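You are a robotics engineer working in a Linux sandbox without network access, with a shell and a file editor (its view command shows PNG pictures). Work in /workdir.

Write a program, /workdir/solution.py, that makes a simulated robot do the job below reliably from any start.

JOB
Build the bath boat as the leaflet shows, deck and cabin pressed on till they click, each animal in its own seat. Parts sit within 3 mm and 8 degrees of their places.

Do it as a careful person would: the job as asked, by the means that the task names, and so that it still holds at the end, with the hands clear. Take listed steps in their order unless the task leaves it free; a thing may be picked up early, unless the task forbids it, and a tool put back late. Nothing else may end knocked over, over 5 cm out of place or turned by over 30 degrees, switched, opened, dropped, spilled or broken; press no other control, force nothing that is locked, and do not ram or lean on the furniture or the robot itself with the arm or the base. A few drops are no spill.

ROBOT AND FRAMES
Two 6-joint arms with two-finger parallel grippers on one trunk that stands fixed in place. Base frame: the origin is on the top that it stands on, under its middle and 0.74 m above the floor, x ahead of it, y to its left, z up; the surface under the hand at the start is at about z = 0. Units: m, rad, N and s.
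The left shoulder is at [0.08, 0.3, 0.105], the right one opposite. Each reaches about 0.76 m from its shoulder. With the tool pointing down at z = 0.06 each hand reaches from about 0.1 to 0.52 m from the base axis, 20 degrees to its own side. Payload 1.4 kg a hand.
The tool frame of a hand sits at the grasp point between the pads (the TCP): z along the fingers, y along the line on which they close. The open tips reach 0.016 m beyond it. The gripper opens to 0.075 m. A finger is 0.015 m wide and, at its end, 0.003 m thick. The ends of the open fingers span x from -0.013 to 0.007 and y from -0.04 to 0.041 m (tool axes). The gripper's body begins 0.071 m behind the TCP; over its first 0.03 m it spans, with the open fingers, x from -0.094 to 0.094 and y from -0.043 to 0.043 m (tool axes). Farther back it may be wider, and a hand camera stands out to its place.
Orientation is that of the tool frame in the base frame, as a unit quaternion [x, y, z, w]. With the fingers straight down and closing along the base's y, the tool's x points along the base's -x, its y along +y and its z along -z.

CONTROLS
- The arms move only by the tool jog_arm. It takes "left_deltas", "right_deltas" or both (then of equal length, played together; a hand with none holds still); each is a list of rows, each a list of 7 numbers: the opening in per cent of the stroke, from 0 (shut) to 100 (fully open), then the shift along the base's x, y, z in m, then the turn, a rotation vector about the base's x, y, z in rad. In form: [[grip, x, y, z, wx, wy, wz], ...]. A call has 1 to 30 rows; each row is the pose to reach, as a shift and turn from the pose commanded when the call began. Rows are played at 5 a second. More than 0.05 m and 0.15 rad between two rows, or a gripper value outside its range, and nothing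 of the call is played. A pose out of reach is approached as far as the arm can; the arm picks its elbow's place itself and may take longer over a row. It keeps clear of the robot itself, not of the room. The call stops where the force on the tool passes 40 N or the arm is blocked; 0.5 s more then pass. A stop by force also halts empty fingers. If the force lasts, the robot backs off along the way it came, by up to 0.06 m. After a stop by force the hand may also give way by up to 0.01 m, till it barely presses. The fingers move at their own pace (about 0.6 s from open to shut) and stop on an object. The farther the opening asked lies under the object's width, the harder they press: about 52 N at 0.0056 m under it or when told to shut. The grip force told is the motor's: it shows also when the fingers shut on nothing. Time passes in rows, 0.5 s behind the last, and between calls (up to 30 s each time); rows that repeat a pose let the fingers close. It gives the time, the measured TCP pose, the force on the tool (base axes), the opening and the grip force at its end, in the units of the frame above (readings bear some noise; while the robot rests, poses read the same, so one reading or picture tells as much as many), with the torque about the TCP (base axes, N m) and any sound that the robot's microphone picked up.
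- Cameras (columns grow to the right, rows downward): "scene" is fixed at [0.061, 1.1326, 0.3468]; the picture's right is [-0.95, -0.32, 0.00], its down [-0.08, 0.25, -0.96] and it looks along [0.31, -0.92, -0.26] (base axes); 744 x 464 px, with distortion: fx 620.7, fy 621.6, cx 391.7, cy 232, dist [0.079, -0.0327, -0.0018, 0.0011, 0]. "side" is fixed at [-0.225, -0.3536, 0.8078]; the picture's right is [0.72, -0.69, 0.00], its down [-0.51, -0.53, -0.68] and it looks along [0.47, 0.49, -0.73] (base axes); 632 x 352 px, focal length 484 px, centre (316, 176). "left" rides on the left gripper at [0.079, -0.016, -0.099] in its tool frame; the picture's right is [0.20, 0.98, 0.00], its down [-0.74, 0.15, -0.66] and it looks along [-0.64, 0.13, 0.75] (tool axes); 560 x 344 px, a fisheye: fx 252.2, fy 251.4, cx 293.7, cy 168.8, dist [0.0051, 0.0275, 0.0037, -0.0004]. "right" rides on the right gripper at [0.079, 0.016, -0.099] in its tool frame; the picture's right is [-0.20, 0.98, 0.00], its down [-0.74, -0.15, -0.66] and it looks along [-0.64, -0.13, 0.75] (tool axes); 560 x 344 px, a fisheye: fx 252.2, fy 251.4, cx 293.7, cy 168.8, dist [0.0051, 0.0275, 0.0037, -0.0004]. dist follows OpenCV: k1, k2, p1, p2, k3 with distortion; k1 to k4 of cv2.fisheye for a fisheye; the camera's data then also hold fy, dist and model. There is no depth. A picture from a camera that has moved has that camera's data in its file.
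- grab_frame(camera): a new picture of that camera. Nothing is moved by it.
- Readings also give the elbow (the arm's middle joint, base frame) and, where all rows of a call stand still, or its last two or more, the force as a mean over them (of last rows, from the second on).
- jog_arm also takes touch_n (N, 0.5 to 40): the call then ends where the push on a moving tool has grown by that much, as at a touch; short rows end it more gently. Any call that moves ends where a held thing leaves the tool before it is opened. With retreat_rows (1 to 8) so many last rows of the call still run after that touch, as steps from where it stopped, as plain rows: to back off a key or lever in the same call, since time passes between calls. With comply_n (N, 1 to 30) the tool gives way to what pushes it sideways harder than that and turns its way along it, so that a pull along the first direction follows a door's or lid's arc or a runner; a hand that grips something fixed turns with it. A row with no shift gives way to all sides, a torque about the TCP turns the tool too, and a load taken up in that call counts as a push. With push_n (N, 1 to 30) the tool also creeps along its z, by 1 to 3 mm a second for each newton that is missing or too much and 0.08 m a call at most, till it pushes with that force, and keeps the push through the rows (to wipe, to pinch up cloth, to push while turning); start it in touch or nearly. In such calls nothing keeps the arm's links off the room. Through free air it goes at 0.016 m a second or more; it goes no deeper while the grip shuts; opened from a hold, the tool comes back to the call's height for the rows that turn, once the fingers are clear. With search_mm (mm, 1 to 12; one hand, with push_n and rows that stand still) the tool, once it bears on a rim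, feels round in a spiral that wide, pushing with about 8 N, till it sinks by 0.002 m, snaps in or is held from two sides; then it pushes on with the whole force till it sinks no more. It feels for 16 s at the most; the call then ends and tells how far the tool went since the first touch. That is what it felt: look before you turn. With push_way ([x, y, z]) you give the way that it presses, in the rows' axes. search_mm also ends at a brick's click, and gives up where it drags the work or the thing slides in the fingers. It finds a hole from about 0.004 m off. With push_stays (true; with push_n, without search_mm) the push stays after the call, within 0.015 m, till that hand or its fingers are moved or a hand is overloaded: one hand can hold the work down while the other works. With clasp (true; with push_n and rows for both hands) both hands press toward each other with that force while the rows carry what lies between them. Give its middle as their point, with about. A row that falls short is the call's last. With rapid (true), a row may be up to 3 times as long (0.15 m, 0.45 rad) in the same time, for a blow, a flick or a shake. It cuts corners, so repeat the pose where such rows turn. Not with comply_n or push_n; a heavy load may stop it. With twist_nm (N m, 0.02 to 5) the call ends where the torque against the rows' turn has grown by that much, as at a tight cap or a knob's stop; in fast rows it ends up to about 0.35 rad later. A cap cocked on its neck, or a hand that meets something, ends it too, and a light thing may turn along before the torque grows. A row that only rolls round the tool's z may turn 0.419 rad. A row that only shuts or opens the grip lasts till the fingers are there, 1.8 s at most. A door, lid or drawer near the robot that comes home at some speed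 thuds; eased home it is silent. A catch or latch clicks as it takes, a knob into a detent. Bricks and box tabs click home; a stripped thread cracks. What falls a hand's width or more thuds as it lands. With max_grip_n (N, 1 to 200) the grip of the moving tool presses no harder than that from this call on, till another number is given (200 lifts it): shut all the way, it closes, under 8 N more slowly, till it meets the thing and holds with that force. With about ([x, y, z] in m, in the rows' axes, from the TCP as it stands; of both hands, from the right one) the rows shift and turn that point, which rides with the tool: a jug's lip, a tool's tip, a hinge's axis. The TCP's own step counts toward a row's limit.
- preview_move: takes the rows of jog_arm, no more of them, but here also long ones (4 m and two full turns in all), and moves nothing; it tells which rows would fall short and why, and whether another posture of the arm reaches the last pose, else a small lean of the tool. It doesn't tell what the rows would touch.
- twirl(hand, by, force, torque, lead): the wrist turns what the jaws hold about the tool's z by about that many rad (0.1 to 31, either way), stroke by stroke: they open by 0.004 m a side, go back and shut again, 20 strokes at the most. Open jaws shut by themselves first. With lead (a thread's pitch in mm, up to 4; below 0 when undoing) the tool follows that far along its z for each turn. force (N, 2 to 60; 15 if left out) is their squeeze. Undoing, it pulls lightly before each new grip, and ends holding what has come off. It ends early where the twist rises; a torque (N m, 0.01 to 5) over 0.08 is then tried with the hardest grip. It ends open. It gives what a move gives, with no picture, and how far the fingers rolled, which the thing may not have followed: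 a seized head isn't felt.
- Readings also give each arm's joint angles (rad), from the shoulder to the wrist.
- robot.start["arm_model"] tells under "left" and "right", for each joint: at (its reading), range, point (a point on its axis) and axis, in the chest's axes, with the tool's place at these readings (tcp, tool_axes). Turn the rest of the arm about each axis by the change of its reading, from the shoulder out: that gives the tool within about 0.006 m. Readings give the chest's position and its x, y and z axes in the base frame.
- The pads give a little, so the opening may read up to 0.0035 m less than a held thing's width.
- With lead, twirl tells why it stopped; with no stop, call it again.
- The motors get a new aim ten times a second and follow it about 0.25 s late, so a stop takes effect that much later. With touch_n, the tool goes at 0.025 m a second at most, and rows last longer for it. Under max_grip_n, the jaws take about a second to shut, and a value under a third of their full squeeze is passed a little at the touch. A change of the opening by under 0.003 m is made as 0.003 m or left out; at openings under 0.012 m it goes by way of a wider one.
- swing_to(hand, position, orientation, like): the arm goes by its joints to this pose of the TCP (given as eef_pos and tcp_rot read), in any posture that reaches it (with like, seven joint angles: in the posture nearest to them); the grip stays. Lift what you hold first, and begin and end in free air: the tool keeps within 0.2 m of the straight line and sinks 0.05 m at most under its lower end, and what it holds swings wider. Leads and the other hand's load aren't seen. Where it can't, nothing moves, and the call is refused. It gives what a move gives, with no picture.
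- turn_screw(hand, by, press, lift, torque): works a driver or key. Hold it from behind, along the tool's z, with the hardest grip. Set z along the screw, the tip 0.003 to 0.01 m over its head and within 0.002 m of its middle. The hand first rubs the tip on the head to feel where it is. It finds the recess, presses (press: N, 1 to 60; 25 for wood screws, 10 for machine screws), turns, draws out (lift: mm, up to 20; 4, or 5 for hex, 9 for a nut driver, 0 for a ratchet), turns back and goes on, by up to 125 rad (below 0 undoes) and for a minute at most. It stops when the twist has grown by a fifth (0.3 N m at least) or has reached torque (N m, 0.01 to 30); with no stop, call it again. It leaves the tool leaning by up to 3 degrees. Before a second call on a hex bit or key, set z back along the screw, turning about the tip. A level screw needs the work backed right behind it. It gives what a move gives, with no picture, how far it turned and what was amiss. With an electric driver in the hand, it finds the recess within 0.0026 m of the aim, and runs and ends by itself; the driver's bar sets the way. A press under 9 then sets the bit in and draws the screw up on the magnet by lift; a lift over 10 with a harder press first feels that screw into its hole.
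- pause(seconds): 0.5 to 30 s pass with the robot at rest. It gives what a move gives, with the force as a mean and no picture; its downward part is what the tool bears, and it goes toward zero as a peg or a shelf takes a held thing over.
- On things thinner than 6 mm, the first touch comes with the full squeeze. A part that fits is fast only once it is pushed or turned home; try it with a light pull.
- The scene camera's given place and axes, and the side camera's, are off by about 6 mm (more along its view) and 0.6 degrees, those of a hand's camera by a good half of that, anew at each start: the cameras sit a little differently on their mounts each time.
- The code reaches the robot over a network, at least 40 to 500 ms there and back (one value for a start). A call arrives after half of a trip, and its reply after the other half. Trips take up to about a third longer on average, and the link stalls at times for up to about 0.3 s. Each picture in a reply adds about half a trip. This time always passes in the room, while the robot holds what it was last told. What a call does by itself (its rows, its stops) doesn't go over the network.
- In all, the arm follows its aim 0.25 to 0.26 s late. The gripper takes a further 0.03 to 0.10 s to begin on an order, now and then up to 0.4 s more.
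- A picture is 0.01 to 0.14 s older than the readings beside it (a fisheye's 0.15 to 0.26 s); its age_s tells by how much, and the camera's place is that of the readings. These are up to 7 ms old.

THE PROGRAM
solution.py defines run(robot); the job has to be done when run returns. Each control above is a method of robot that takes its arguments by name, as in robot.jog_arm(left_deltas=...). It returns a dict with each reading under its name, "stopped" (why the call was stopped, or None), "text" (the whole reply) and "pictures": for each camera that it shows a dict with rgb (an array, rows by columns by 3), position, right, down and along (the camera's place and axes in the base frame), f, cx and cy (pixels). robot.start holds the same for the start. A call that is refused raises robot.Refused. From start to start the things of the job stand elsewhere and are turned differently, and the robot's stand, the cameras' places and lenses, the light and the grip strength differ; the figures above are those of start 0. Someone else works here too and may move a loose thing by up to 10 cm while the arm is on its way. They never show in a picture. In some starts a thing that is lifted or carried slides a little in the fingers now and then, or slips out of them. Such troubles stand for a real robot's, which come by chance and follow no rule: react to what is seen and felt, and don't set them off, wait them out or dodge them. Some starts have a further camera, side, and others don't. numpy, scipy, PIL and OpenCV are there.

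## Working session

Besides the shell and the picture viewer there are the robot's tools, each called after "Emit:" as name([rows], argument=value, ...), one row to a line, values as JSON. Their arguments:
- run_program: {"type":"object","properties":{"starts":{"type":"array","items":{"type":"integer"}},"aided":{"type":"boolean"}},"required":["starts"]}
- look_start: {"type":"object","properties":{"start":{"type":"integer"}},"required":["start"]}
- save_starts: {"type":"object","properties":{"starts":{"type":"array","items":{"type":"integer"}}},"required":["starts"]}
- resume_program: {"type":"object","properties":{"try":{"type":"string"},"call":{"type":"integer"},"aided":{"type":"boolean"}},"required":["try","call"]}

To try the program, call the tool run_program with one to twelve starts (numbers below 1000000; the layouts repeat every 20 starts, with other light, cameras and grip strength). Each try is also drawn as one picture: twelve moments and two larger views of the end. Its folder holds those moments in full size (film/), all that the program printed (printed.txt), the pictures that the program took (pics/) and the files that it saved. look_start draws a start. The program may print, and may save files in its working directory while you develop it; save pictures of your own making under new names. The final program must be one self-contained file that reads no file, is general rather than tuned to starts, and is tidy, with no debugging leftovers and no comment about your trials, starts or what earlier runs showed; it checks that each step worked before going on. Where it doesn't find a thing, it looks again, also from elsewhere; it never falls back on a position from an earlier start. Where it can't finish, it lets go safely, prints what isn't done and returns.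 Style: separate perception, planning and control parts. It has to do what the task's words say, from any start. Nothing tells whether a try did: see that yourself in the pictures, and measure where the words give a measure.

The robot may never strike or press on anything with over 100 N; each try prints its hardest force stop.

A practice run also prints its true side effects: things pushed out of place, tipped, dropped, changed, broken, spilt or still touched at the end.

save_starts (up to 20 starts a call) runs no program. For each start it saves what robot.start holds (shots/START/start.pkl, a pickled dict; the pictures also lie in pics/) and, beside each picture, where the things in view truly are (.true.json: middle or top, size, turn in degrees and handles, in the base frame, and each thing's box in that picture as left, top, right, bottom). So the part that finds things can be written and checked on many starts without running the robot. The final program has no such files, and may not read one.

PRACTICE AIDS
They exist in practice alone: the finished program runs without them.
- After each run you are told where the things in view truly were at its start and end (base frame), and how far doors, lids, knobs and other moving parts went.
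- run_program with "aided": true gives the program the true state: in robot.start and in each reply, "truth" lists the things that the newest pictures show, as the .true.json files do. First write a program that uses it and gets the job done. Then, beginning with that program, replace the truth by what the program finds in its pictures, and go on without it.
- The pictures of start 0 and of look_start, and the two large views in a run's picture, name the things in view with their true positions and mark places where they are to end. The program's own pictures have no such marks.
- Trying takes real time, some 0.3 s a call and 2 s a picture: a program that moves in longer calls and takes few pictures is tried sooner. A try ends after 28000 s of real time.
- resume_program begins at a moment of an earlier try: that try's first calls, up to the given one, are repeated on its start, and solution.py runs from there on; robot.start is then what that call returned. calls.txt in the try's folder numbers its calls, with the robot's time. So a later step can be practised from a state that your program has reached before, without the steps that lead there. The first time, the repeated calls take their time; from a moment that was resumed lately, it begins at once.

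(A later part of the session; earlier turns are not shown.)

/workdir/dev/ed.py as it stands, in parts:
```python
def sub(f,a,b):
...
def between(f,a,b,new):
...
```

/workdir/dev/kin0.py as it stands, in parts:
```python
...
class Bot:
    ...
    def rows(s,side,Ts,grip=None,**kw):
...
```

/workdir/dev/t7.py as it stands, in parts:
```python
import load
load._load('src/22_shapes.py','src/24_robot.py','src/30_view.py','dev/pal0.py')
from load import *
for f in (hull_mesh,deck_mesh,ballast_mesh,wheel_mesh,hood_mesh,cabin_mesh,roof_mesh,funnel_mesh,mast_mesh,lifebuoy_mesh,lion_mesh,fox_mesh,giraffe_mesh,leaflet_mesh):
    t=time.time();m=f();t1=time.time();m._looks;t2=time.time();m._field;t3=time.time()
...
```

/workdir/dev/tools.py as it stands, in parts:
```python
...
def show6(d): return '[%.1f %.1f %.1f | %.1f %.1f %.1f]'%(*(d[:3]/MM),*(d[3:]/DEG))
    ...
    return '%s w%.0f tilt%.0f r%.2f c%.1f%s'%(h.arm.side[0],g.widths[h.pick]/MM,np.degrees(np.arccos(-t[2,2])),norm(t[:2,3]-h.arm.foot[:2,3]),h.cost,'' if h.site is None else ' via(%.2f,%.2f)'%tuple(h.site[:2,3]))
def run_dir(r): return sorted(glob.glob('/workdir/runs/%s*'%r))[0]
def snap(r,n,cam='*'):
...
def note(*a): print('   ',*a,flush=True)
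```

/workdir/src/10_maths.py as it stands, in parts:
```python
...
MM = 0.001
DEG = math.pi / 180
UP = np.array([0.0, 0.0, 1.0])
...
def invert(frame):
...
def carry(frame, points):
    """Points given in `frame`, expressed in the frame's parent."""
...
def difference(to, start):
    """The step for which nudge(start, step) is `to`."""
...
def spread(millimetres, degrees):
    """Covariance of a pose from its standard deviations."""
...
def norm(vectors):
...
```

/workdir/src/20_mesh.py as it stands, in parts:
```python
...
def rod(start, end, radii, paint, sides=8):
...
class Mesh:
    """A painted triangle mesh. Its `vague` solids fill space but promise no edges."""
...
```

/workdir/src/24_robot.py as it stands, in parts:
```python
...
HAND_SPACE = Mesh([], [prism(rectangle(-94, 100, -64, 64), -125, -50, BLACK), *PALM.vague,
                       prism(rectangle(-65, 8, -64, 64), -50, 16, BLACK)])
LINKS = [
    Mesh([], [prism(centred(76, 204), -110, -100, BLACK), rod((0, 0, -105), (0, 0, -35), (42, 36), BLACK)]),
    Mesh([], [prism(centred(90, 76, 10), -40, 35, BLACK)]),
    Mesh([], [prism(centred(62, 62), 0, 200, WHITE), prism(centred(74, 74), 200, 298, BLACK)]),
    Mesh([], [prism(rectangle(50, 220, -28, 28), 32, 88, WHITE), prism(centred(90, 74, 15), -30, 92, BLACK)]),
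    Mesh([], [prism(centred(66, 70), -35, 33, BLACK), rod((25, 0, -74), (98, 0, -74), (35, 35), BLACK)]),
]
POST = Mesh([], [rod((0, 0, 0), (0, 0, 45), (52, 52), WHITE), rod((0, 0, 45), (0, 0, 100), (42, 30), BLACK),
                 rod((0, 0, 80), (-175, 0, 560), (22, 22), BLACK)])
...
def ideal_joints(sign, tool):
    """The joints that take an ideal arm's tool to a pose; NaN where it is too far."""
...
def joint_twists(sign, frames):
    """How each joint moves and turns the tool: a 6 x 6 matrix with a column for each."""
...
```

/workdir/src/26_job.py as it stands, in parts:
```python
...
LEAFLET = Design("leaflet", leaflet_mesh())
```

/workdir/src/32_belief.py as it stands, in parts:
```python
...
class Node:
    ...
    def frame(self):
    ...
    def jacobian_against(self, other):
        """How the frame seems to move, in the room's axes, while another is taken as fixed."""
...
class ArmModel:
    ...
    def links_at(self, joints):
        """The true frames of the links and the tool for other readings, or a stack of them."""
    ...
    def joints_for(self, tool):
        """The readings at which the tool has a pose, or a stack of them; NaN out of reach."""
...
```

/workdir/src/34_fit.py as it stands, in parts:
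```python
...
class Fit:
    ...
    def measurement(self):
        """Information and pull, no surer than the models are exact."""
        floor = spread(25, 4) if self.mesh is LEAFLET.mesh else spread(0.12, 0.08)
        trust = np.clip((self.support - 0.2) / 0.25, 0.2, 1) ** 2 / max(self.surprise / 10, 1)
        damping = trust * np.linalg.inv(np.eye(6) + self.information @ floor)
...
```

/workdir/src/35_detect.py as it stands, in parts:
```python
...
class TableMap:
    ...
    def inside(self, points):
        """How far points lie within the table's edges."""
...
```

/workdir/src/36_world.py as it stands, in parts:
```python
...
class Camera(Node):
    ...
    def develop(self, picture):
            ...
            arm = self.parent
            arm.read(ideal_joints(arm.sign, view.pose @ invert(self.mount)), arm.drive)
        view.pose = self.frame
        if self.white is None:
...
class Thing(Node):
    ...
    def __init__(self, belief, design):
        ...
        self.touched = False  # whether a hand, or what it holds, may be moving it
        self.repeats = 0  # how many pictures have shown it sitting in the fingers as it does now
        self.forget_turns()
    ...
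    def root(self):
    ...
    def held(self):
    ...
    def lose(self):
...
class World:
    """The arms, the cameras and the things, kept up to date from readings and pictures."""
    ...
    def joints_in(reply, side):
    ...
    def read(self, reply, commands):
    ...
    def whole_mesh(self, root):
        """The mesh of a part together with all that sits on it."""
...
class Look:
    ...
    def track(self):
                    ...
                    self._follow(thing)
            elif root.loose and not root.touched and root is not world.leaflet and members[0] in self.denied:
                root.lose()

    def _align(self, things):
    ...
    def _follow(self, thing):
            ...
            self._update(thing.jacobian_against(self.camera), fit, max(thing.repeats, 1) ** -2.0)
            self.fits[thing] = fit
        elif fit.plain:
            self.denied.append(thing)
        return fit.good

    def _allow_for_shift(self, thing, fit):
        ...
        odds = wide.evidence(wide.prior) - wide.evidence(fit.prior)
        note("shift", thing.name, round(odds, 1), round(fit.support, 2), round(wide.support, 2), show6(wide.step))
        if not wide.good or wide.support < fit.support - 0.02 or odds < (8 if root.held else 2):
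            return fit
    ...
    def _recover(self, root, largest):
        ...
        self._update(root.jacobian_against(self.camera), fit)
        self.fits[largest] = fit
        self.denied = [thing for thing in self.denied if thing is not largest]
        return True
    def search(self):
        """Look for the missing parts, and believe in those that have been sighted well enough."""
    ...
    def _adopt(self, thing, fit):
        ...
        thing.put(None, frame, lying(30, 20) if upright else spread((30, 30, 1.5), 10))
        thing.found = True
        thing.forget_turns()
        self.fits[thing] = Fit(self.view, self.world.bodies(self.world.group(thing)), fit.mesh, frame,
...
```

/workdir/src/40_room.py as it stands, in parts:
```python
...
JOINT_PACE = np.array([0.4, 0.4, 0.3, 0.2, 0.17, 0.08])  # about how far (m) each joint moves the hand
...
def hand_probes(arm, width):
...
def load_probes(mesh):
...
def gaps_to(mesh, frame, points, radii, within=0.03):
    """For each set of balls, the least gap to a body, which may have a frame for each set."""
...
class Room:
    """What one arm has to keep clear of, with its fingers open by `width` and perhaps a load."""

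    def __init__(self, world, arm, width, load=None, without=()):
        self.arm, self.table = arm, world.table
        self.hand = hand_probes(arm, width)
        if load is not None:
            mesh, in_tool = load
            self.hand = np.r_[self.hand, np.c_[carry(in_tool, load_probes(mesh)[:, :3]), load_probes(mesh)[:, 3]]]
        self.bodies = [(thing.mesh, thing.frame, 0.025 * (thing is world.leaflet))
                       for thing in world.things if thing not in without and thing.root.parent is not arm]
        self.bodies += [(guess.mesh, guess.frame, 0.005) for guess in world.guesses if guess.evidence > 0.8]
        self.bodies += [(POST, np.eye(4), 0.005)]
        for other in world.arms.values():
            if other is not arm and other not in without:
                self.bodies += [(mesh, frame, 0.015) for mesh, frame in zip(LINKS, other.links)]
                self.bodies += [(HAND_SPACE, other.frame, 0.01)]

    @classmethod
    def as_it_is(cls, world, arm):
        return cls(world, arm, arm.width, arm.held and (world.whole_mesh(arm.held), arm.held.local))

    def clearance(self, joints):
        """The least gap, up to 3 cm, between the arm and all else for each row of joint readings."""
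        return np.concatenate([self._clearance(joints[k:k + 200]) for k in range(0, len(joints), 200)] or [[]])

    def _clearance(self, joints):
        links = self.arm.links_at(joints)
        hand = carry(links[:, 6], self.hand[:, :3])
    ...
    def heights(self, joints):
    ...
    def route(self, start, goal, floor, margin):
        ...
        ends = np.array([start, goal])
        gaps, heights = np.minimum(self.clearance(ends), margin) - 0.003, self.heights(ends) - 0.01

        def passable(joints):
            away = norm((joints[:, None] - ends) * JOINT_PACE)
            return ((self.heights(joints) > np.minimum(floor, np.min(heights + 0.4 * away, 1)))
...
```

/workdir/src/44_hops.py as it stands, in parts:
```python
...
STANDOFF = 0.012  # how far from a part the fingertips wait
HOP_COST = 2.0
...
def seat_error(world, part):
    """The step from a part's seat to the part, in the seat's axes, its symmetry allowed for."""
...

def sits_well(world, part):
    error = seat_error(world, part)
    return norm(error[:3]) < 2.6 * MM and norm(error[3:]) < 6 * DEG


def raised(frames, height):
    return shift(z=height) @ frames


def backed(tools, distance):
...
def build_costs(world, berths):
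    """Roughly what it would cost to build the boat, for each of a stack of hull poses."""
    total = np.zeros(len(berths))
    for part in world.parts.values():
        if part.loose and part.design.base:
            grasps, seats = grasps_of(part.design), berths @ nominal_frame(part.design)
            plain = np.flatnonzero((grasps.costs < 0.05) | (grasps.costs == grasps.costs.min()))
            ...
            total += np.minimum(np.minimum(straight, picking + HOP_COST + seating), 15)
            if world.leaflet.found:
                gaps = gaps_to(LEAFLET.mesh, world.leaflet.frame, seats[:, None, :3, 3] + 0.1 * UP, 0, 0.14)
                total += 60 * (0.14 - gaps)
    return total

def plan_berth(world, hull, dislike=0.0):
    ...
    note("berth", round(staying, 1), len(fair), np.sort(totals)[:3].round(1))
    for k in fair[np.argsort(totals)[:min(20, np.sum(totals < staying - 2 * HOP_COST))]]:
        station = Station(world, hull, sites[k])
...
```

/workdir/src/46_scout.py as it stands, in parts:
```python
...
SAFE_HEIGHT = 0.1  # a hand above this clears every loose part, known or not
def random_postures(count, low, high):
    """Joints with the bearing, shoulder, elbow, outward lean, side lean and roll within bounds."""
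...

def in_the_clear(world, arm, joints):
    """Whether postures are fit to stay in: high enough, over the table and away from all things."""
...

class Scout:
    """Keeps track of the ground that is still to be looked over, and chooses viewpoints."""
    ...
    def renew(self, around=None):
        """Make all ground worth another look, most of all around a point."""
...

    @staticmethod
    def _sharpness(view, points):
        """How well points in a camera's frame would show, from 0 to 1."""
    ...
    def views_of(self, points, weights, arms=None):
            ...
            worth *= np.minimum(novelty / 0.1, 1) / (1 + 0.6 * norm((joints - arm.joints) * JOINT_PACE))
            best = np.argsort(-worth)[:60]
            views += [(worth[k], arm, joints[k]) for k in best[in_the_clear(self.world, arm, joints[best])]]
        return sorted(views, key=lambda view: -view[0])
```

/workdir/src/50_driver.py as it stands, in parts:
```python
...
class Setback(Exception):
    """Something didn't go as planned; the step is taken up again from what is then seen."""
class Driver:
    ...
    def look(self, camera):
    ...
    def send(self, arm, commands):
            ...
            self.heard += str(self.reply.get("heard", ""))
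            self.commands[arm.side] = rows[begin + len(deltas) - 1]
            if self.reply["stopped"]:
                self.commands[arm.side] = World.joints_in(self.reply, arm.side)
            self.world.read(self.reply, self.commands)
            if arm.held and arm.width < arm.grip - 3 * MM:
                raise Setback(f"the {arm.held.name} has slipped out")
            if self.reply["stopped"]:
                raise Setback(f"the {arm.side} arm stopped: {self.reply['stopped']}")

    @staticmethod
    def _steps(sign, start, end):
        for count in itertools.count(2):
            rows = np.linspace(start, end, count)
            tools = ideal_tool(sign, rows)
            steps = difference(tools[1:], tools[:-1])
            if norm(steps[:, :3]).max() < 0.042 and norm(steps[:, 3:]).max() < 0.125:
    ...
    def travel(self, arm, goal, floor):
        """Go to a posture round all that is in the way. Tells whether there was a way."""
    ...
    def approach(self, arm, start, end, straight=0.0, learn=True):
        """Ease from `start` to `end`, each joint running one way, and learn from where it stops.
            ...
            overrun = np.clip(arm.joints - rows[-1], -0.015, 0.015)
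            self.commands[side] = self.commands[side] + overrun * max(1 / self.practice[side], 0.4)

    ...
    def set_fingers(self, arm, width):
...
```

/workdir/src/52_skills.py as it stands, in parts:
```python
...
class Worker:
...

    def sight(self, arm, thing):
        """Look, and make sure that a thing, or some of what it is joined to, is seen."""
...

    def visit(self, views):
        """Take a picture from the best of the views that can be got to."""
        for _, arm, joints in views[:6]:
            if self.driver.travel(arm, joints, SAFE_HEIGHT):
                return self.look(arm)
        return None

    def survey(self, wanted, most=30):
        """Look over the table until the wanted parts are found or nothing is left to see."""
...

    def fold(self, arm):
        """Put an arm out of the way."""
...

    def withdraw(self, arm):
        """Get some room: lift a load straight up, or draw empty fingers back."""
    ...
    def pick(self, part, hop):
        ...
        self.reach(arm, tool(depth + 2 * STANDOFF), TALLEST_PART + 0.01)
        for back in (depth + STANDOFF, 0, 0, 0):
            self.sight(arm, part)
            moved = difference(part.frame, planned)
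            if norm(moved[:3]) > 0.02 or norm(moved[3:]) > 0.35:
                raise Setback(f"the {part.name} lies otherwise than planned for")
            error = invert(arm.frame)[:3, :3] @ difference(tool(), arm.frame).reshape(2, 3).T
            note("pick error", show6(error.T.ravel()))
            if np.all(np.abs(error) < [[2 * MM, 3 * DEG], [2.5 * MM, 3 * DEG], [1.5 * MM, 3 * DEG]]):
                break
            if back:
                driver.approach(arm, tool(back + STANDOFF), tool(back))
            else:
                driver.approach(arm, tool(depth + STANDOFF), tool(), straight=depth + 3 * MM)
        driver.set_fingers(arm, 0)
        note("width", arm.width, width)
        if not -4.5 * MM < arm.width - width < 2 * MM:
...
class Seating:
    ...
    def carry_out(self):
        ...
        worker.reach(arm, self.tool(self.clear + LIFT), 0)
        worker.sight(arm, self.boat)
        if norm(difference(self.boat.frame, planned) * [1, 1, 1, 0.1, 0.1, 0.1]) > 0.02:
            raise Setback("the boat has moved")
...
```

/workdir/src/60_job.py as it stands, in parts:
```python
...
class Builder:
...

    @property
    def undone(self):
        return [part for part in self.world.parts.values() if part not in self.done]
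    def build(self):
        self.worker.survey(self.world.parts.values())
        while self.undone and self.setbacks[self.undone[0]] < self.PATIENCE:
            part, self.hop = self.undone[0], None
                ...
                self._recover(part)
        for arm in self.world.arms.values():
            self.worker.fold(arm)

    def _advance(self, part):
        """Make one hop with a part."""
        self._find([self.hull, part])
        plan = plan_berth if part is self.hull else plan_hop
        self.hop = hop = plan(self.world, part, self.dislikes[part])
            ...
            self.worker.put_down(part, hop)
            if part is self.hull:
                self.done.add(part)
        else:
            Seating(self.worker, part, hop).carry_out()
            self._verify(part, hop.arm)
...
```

```bash
cd /workdir/dev; cat > e1.py <<'E'
from ed import *
R='40_room.py'
between(R,'''    def __init__(self, world, arm, width''','''    def clearance(self''','''    def __init__(self, world, arm, width, load=None, without=()):
        self.arm, self.table = arm, world.table
        self.hand = hand_probes(arm, width)
        if load is not None:
            mesh, in_tool = load
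            self.hand = np.r_[self.hand, np.c_[carry(in_tool, load_probes(mesh)[:, :3]), load_probes(mesh)[:, 3]]]
        self.bodies = [(thing.mesh, thing.frame, 0.025 * (thing is world.leaflet))
                       for thing in world.things if thing not in without and thing.root.parent is not arm]
        self.bodies += [(guess.mesh, guess.frame, 0.005) for guess in world.guesses if guess.evidence > 0.8]
        self.bodies += [(POST, np.eye(4), 0.015)]
        for other in world.arms.values():
            if other in without:
                self.bodies += [(SHOULDER_SPACE, other.links[0], 0.015)] * (other is not arm)
            elif other is not arm:
                self.avoid(other.links)

    @classmethod
    def as_it_is(cls, world, arm):
        return cls(world, arm, arm.width, arm.held and (world.whole_mesh(arm.held), arm.held.local))

    def avoid(self, links):
        """Keep clear of the other arm with its links at these frames."""
        self.bodies += [(mesh, frame, 0.025) for mesh, frame in zip(LINKS, links)] + [(HAND_SPACE, links[6], 0.015)]

''')
sub(R,'''        gaps, heights = np.minimum(self.clearance(ends), margin) - 0.003, self.heights(ends) - 0.01
''','''        gaps, heights = np.minimum(self.clearance(ends), margin) - 0.003, self.heights(ends) - 0.01
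        if gaps[1] < -0.004:
            return None
''')
sub('24_robot.py','''POST = Mesh(''','''SHOULDER_SPACE = Mesh([], [*LINKS[0].vague, rod((0, 0, -40), (0, 0, 130), (75, 90), BLACK, 12)])
POST = Mesh(''')
S='46_scout.py'
between(S,'def in_the_clear(','class Scout:','''def in_the_clear(world, room, joints):
    """Whether postures are fit to stay in: high enough, over the table and away from all things."""
    over_table = world.table.inside(room.arm.links_at(joints)[:, 6, :3, 3]) > 0
    return (room.heights(joints) > SAFE_HEIGHT) & over_table & (room.clearance(joints) > 0.02)


def waiting_postures(world, arm, other_links):
    """Folded postures that suit the other arm's next posture, those that leave most room first."""
    room = Room.as_it_is(world, arm)
    room.avoid(other_links)
    joints = np.r_[random_postures(400, (-2.0, -0.6, 1.7, 0, -0.1, -0.3), (2.0, -0.2, 2.3, 0.5, 0.1, 0.3)),
                   random_postures(200, (-2.3, -0.2, 1.0, 0, -0.1, -0.3), (0.5, 0.5, 2.0, 0.5, 0.1, 0.3))]
    joints = joints[in_the_clear(world, room, joints)]
    places = arm.links_at(joints)[:, 3:, :3, 3]
    inward = np.max(-arm.sign * places[..., 1], 1) + 0.15 * np.max(places[..., 0], 1)
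    return joints[np.argsort(inward + 0.1 * norm((joints - arm.joints) * JOINT_PACE))]


''')
sub(S,'''            best = np.argsort(-worth)[:60]
            views += [(worth[k], arm, joints[k]) for k in best[in_the_clear(self.world, arm, joints[best])]]''','''            best = np.argsort(-worth)[:60]
            best = best[in_the_clear(self.world, Room.as_it_is(self.world, arm), joints[best])]
            views += [(worth[k], arm, joints[k]) for k in best]''')
K='52_skills.py'
between(K,'    def sight(self','    def visit(self','''    def sight(self, arm, thing, surely=False):
        """Look, and make sure that a thing is not gone, or even that some of it is seen."""
        seen = any(other.root is thing.root for other in self.look(arm).fits)
        if not thing.root.found or surely and not seen:
            self.scout.renew(thing.frame[:3, 3])
            raise Setback(f"the {thing.name} isn't seen where it was")

''')
between(K,'    def fold(self','    def withdraw(self','''    def fold(self, arm, other_links):
        """Put an arm out of the other one's way."""
        room = Room(self.world, arm, arm.width, without=self.world.things)
        room.avoid(other_links)
        if np.min(arm.sign * arm.links[3:, 1, 3]) < 0.2 or room.clearance(arm.joints[None])[0] < 0.02:
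            for joints in waiting_postures(self.world, arm, other_links)[:40:5]:
                if self.driver.travel(arm, joints, SAFE_HEIGHT):
                    return

    def reach(self, arm, tool, floor):
        goal = arm.joints_for(tool)
        if np.isnan(goal).any():
            raise Setback("a pose is out of reach")
        self.fold(self.world.other(arm), arm.links_at(goal))
        if not self.driver.travel(arm, goal, floor):
            raise Setback(f"the {arm.side} arm finds no way")

''')
between(K,'''        for back in (depth + STANDOFF, 0, 0, 0):''','''        driver.set_fingers(arm, 0)''','''        self.sight(arm, part)
        for back in (depth + STANDOFF, 0, 0, 0):
            moved = difference(part.frame, planned)
            if norm(moved[:3]) > 0.02 or norm(moved[3:]) > 0.35:
                raise Setback(f"the {part.name} lies otherwise than planned for")
            driver.approach(arm, tool(max(back, depth) + STANDOFF), tool(back), max(depth + 3 * MM - back, 0))
            self.sight(arm, part, surely=back > 0)
            error = np.abs(difference(tool(), arm.frame).reshape(2, 3) @ arm.frame[:3, :3])
            note("pick error", show6(error.ravel()))
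            if np.all(error < [(2 * MM, 2.5 * MM, 1.7 * MM), (3 * DEG,) * 3]):
                break
        if norm(error[0]) > 4 * MM:
            raise Setback(f"the fingers don't get to the {part.name}")
''')
sub(K,'''        worker.sight(arm, self.boat)
        if norm''','''        worker.sight(arm, self.boat, surely=True)
        if norm''')
sub('60_job.py','''        for arm in self.world.arms.values():
            self.worker.fold(arm)
''','''        for arm in self.world.arms.values():
            self.worker.fold(arm, self.world.other(arm).links)
''')
W='36_world.py'
sub(W,'''    @property
    def things(self):''','''    def other(self, arm):
        return next(other for other in self.arms.values() if other is not arm)

    @property
    def things(self):''')
sub(W,'''            arm.read(ideal_joints(arm.sign, view.pose @ invert(self.mount)), arm.drive)
''','''            joints = ideal_joints(arm.sign, view.pose @ invert(self.mount))
            if np.all(np.abs(joints - arm.joints) < 0.1):
                arm.read(joints, arm.drive)
''')
sub(W,'''        self.repeats = 0  # how many''','''        self.denials = 0  # how many pictures in a row have spoken against it
        self.repeats = 0  # how many''')
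sub(W,'''            elif root.loose and not root.touched and root is not world.leaflet and members[0] in self.denied:
                root.lose()
''','''            elif root.loose and not root.touched and root is not world.leaflet and members[0].denials > 2:
                root.lose()
''')
sub(W,'''            self.fits[thing] = fit
        elif fit.plain:
            self.denied.append(thing)
''','''            self.fits[thing], thing.denials = fit, 0
        elif fit.plain:
            self.denied.append(thing)
            thing.denials += 1 if fit.fill > 0 else 3
''')
sub(W,'''        self.fits[largest] = fit
''','''        self.fits[largest], largest.denials = fit, 0
''')
sub(W,'''        thing.found = True
''','''        thing.found, thing.denials = True, 0
''')
F='34_fit.py'
sub(F,'''        floor = spread(25, 4) if self.mesh is LEAFLET.mesh else spread(0.12, 0.08)
''','''        floor = spread(0.12, 0.15 * MM / self.mesh.radius / DEG + 0.04)
        if self.mesh is LEAFLET.mesh:
            floor = spread(25, 4)
        elif STEEL in self.mesh.main_paints:
            floor = 9 * floor + 6 * np.linalg.inv(self.information + np.linalg.inv(spread(5, 10)))
''')
H='44_hops.py'
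between(H,'def sits_well(','def raised(','''def sits_well(world, part):
    """Whether a part is at its seat, as far as it can be told."""
    error = seat_error(world, part)
    doubt = np.diag(world.belief.doubt(part.jacobian_against(part.parent)))
    return (norm(error[:3]) < 2.2 * MM + math.sqrt(doubt[:3].max()) / 2
            and norm(error[3:]) < 5 * DEG + math.sqrt(doubt[3:].max()))


''')
between(H,'''            if world.leaflet.found:
                gaps = gaps_to(LEAFLET''','''    return total''','''            for mesh, frame in hindrances:
                total += 40 * (0.14 - gaps_to(mesh, frame, seats[:, None, :3, 3] + 0.06 * UP, 0, 0.14))
''')
sub(H,'''    total = np.zeros(len(berths))
''','''    total = np.zeros(len(berths))
    hindrances = [(POST, np.eye(4))] + [(SHOULDER_SPACE, arm.links[0]) for arm in world.arms.values()]
    hindrances += [(LEAFLET.mesh, world.leaflet.frame)] * world.leaflet.found
''')
sub(H,'staying - 2 * HOP_COST','staying - 3 * HOP_COST')
D='50_driver.py'
between(D,'''            self.commands[arm.side] = rows[begin + len(deltas) - 1]''','''    @staticmethod
    def _steps''','''            self.commands[arm.side] = rows[begin + len(deltas) - 1]
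            joints, fell_short = World.joints_in(self.reply, arm.side), "out of reach" in self.reply["text"]
            if self.reply["stopped"]:
                self.commands[arm.side] = joints
            elif fell_short:
                self.commands[arm.side] = joints + np.clip(self.commands[arm.side] - joints, -self.LAG, self.LAG)
            self.world.read(self.reply, self.commands)
            if arm.held and arm.width < arm.grip - 3 * MM:
                raise Setback(f"the {arm.held.name} has slipped out")
            if self.reply["stopped"]:
                raise Setback(f"the {arm.side} arm was stopped")
            if fell_short and np.abs(rows[begin + len(deltas) - 1] - self.commands[arm.side]).max() > 0.02:
                raise Setback(f"the {arm.side} arm fell short")

''')
sub(D,'''            self.commands[side] = self.commands[side] + overrun''','''            note("overrun", (overrun * 1000).round(), ways, show6(joint_twists(arm.sign, arm.links) @ overrun))
            self.commands[side] = self.commands[side] + overrun''')
sub(K,'''            if self.driver.travel(arm, joints, SAFE_HEIGHT):
                return self.look(arm)
''','''            if self.driver.travel(arm, joints, SAFE_HEIGHT):
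                return self.look(arm)
''')
sub('60_job.py','''        self.worker.survey(self.world.parts.values())
        while''','''        while''')
sub('60_job.py','''        self._find([self.hull, part])
''','''        if part is self.hull:
            self.worker.survey(self.world.parts.values())
        self._find([self.hull, part])
''')
sub(W,'''        note("shift", thing.name, round(odds, 1), round(fit.support, 2), round(wide.support, 2), show6(wide.step))
''','''        odds > 2 and note("shift", thing.name, round(odds, 1), round(fit.support, 2), round(wide.support, 2), show6(wide.step))
''')
E
python3 e1.py; cat > log.py <<'E'
# log.py RUN [pattern to drop]: compact log
import sys,glob,re
d=sorted(glob.glob('/workdir/runs/%s*'%sys.argv[1]))[0];drop=sys.argv[2] if len(sys.argv)>2 else 'overrun|pick error|turn '
n='';out=[]
for l in open(d+'/printed.txt'):
    l=l.strip();m=re.match(r'#(\d+) \w t\d+ \S+ fits:\S*(.*)',l)
    if m:
        n=m[1];x=re.sub(r' NEW.*','',m[2]).replace(',leaflet','').replace(' DENIED leaflet','')
        if x: out.append('#'+n+x)
    elif l.startswith(('==','At ')): print('; '.join(out));out=['#'+n+' '+l]
    elif not re.search(drop,l): out.append(re.sub(r'(\]) \[[^]]*\]$',r'\1',l))
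print('; '.join(out))
E
python3 t25.py $(seq 0 19) 2>&1 | paste - - | cut -c1-150 | grep -v NONE; python3 build.py
```

```text
    berth 22.5 184 [ 9.9  9.9 11. ]	== layout 5 [0.26 0.15] -43 l w50 tilt0 r0.25 c0.4 via(0.29,0.08) 90 0.8s
    berth 53.8 72 [23.8 24.8 25.3]	== layout 9 [ 0.49 -0.07] -180 r w50 tilt10 r0.47 c0.5 via(0.35,-0.01) 120 0.5s
    berth 27.7 192 [10.  10.2 10.8]	== layout 10 [ 0.29 -0.28] -3 r w24 tilt0 r0.23 c0.0 via(0.35,-0.31) 60 0.8s
    berth 23.1 90 [16.7 17.1 18.2]	== layout 12 [0.44 0.13] -139 l w50 tilt0 r0.40 c0.4 via(0.20,-0.01) -90 0.5s
    berth 45.1 268 [8.7 8.7 8.9]	== layout 15 [0.24 0.21] -100 l w24 tilt0 r0.19 c0.2 via(0.29,0.05) 90 0.9s
    berth 21.5 219 [14.8 15.  15.1]	== layout 16 [0.29 0.32] 129 l w24 tilt0 r0.21 c0.1 via(0.32,0.17) 90 0.8s
2936 lines
```

Emit:
run_program(starts=[18], aided=true)

```text
start 18: the program ran to its end; ended at 1378 s after 638 calls; force stops 0; side effects: none; picture: runs/014_start18/film.png
truly, at the start (base frame, m): boat hull middle [0.318, 0.15, 0.02], turned -91.0 degrees; ballast weight middle [0.301, -0.037, 0.008], turned 45.0 degrees; paddle wheel middle [0.146, 0.153, 0.022], turned -24.0 degrees; wheel hood middle [0.256, -0.267, 0.008], turned -89.0 degrees; cabin roof middle [0.323, 0.626, 0.012], turned 154.0 degrees; boat funnel middle [0.43, 0.096, 0.017], turned 149.0 degrees; boat funnel middle [0.189, 0.046, 0.017], turned -128.0 degrees; flag mast middle [0.423, -0.018, 0.034], turned -107.0 degrees; toy lifebuoy middle [0.146, 0.581, 0.005], turned 36.0 degrees; toy lion middle [0.474, 0.201, 0.026], turned -146.0 degrees; toy giraffe middle [0.153, -0.134, 0.035], turned 144.0 degrees; toy fox middle [0.106, -0.035, 0.027], turned -49.0 degrees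; boat deck middle [0.349, 0.44, 0.013], turned -24.0 degrees; boat cabin middle [0.42, -0.19, 0.017], turned -48.0 degrees; boat leaflet middle [0.61, 0.125, 0.133], turned -91.0 degrees
truly, at the end (base frame, m): boat hull middle [0.322, 0.162, 0.02], turned -92.0 degrees; ballast weight middle [0.321, 0.151, 0.012], turned 88.0 degrees; paddle wheel middle [0.325, 0.269, 0.03], turned -92.0 degrees; wheel hood middle [0.325, 0.268, 0.053], turned -92.0 degrees; cabin roof middle [0.323, 0.2, 0.085], turned 88.0 degrees; boat funnel middle [0.322, 0.179, 0.102], turned 149.0 degrees; boat funnel middle [0.323, 0.222, 0.102], turned -82.0 degrees; flag mast middle [0.055, 0.074, 0.007], turned -30.0 degrees; toy lifebuoy middle [0.146, 0.581, 0.005], turned 36.0 degrees; toy lion middle [0.474, 0.201, 0.026], turned -146.0 degrees; toy giraffe middle [0.153, -0.134, 0.035], turned 144.0 degrees; toy fox middle [0.106, -0.035, 0.027], turned -49.0 degrees; boat deck middle [0.322, 0.162, 0.048], turned -92.0 degrees; boat cabin middle [0.323, 0.2, 0.062], turned 88.0 degrees
lt10 r0.19 c0.9
    #527 l t1068 0.3s fits:mas6,fox5,gir5
    overrun [ -9.  15. -12.   9.  -9.  -1.] [ 1.  1.  1. -1.  1.  1.] [0.2 -0.7 0.5 | 0.6 0.6 0.4]
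    #529 l t1072 0.1s fits:mas6,fox5,gir5
    pick error [0.2 0.2 60.4 | 0.9 0.1 0.6]
    overrun [-1.  6. -5.  3.  4.  0.] [ 1.  1.  1. -1.  1.  1.] [0.7 -0.3 0.2 | 0.3 -0.2 0.1]
    #531 l t1077 1.2s fits:fox6,gir5 DENIED mast LOST mast
At the mast: the mast isn't seen where it was.
    #535 l t1086 1.1s fits:hul5,hoo6,fox6,gir4
    #537 l t1091 1.2s fits:gir4,fox5
    #540 l t1100 1.0s fits:dec5,fox5
    #543 l t1109 1.1s fits:dec5,hoo6,hul6,cab8,roo4,fun8,fox5,gir8
    #545 l t1114 0.8s fits:dec5,fox4,lea8
    #547 l t1121 0.8s fits:lif5
    #549 r t1126 1.1s fits:gir6
    #551 l t1132 0.9s fits:lio6,lea4 LOST hull
    #554 r t1141 1.8s fits:
    #557 l t1150 1.1s fits:lif7
    #559 r t1156 1.5s fits:lio7,lea4,hul5 NEW hull
    #562 r t1164 1.6s fits:dec4,hul6,cab6,roo4,hoo5,fun6,fun6,gir5,fox5,lio4,lea6
    #565 l t1173 1.2s fits:lea2
    #568 r t1180 1.2s fits:gir4,fox5
    #570 r t1187 1.5s fits:dec5,hul5,cab6,roo5,fun6,fun5,fox5,lio5,lea3
    #572 l t1192 1.2s fits:lio6,lea4
    #574 l t1197 1.1s fits:dec5,roo4,fun4,fun6,lio6,lea6
    #576 l t1202 1.0s fits:lio6
    #579 l t1211 1.3s fits:hoo5,roo5,lif7,lio6,lea5
    #581 l t1216 1.2s fits:hul5,hoo5,dec5,cab6,roo4,fun6,fun6,lif5,lio5,lea8
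    #583 r t1221 1.5s fits:dec4,hul5,cab5,roo4,hoo5,fun6,fun6,fox4
    #585 l t1225 1.1s fits:hoo5,lio5
    #588 r t1236 1.6s fits:lea4
    #591 r t1246 1.8s fits:
    #593 r t1252 1.6s fits:
    #596 r t1261 1.4s fits:lio5,lea3
    #599 l t1270 1.1s fits:
    #602 l t1278 1.4s fits:dec4,cab5,roo4,fun6,lio6,gir4,lea5
    #604 r t1283 1.6s fits:lea3
    #607 l t1302 0.8s fits:
    #609 r t1306 1.4s fits:dec3,cab8,roo5,lio5,lea7
    #611 l t1315 1.7s fits:gir4,fox4,mas5 NEW mast
    == mast NONE
At the mast: no grasp is in reach.
    == mast NONE
At the mast: no grasp is in reach.
    == mast NONE
At the mast: no grasp is in reach.
    == mast NONE
At the mast: no grasp is in reach.
    == mast NONE
At the mast: no grasp is in reach.
    == mast NONE
At the mast: no grasp is in reach.
    == mast NONE
At the mast: no grasp is in reach.
    == mast NONE
At the mast: no grasp is in reach.
    == mast NONE
At the mast: no grasp is in reach.
    == mast NONE
At the mast: no grasp is in reach.
    == mast NONE
At the mast: no grasp is in reach.
Not done: mast, lifebuoy, lion, giraffe, fox
cpu 213.960181985 calls 638
```

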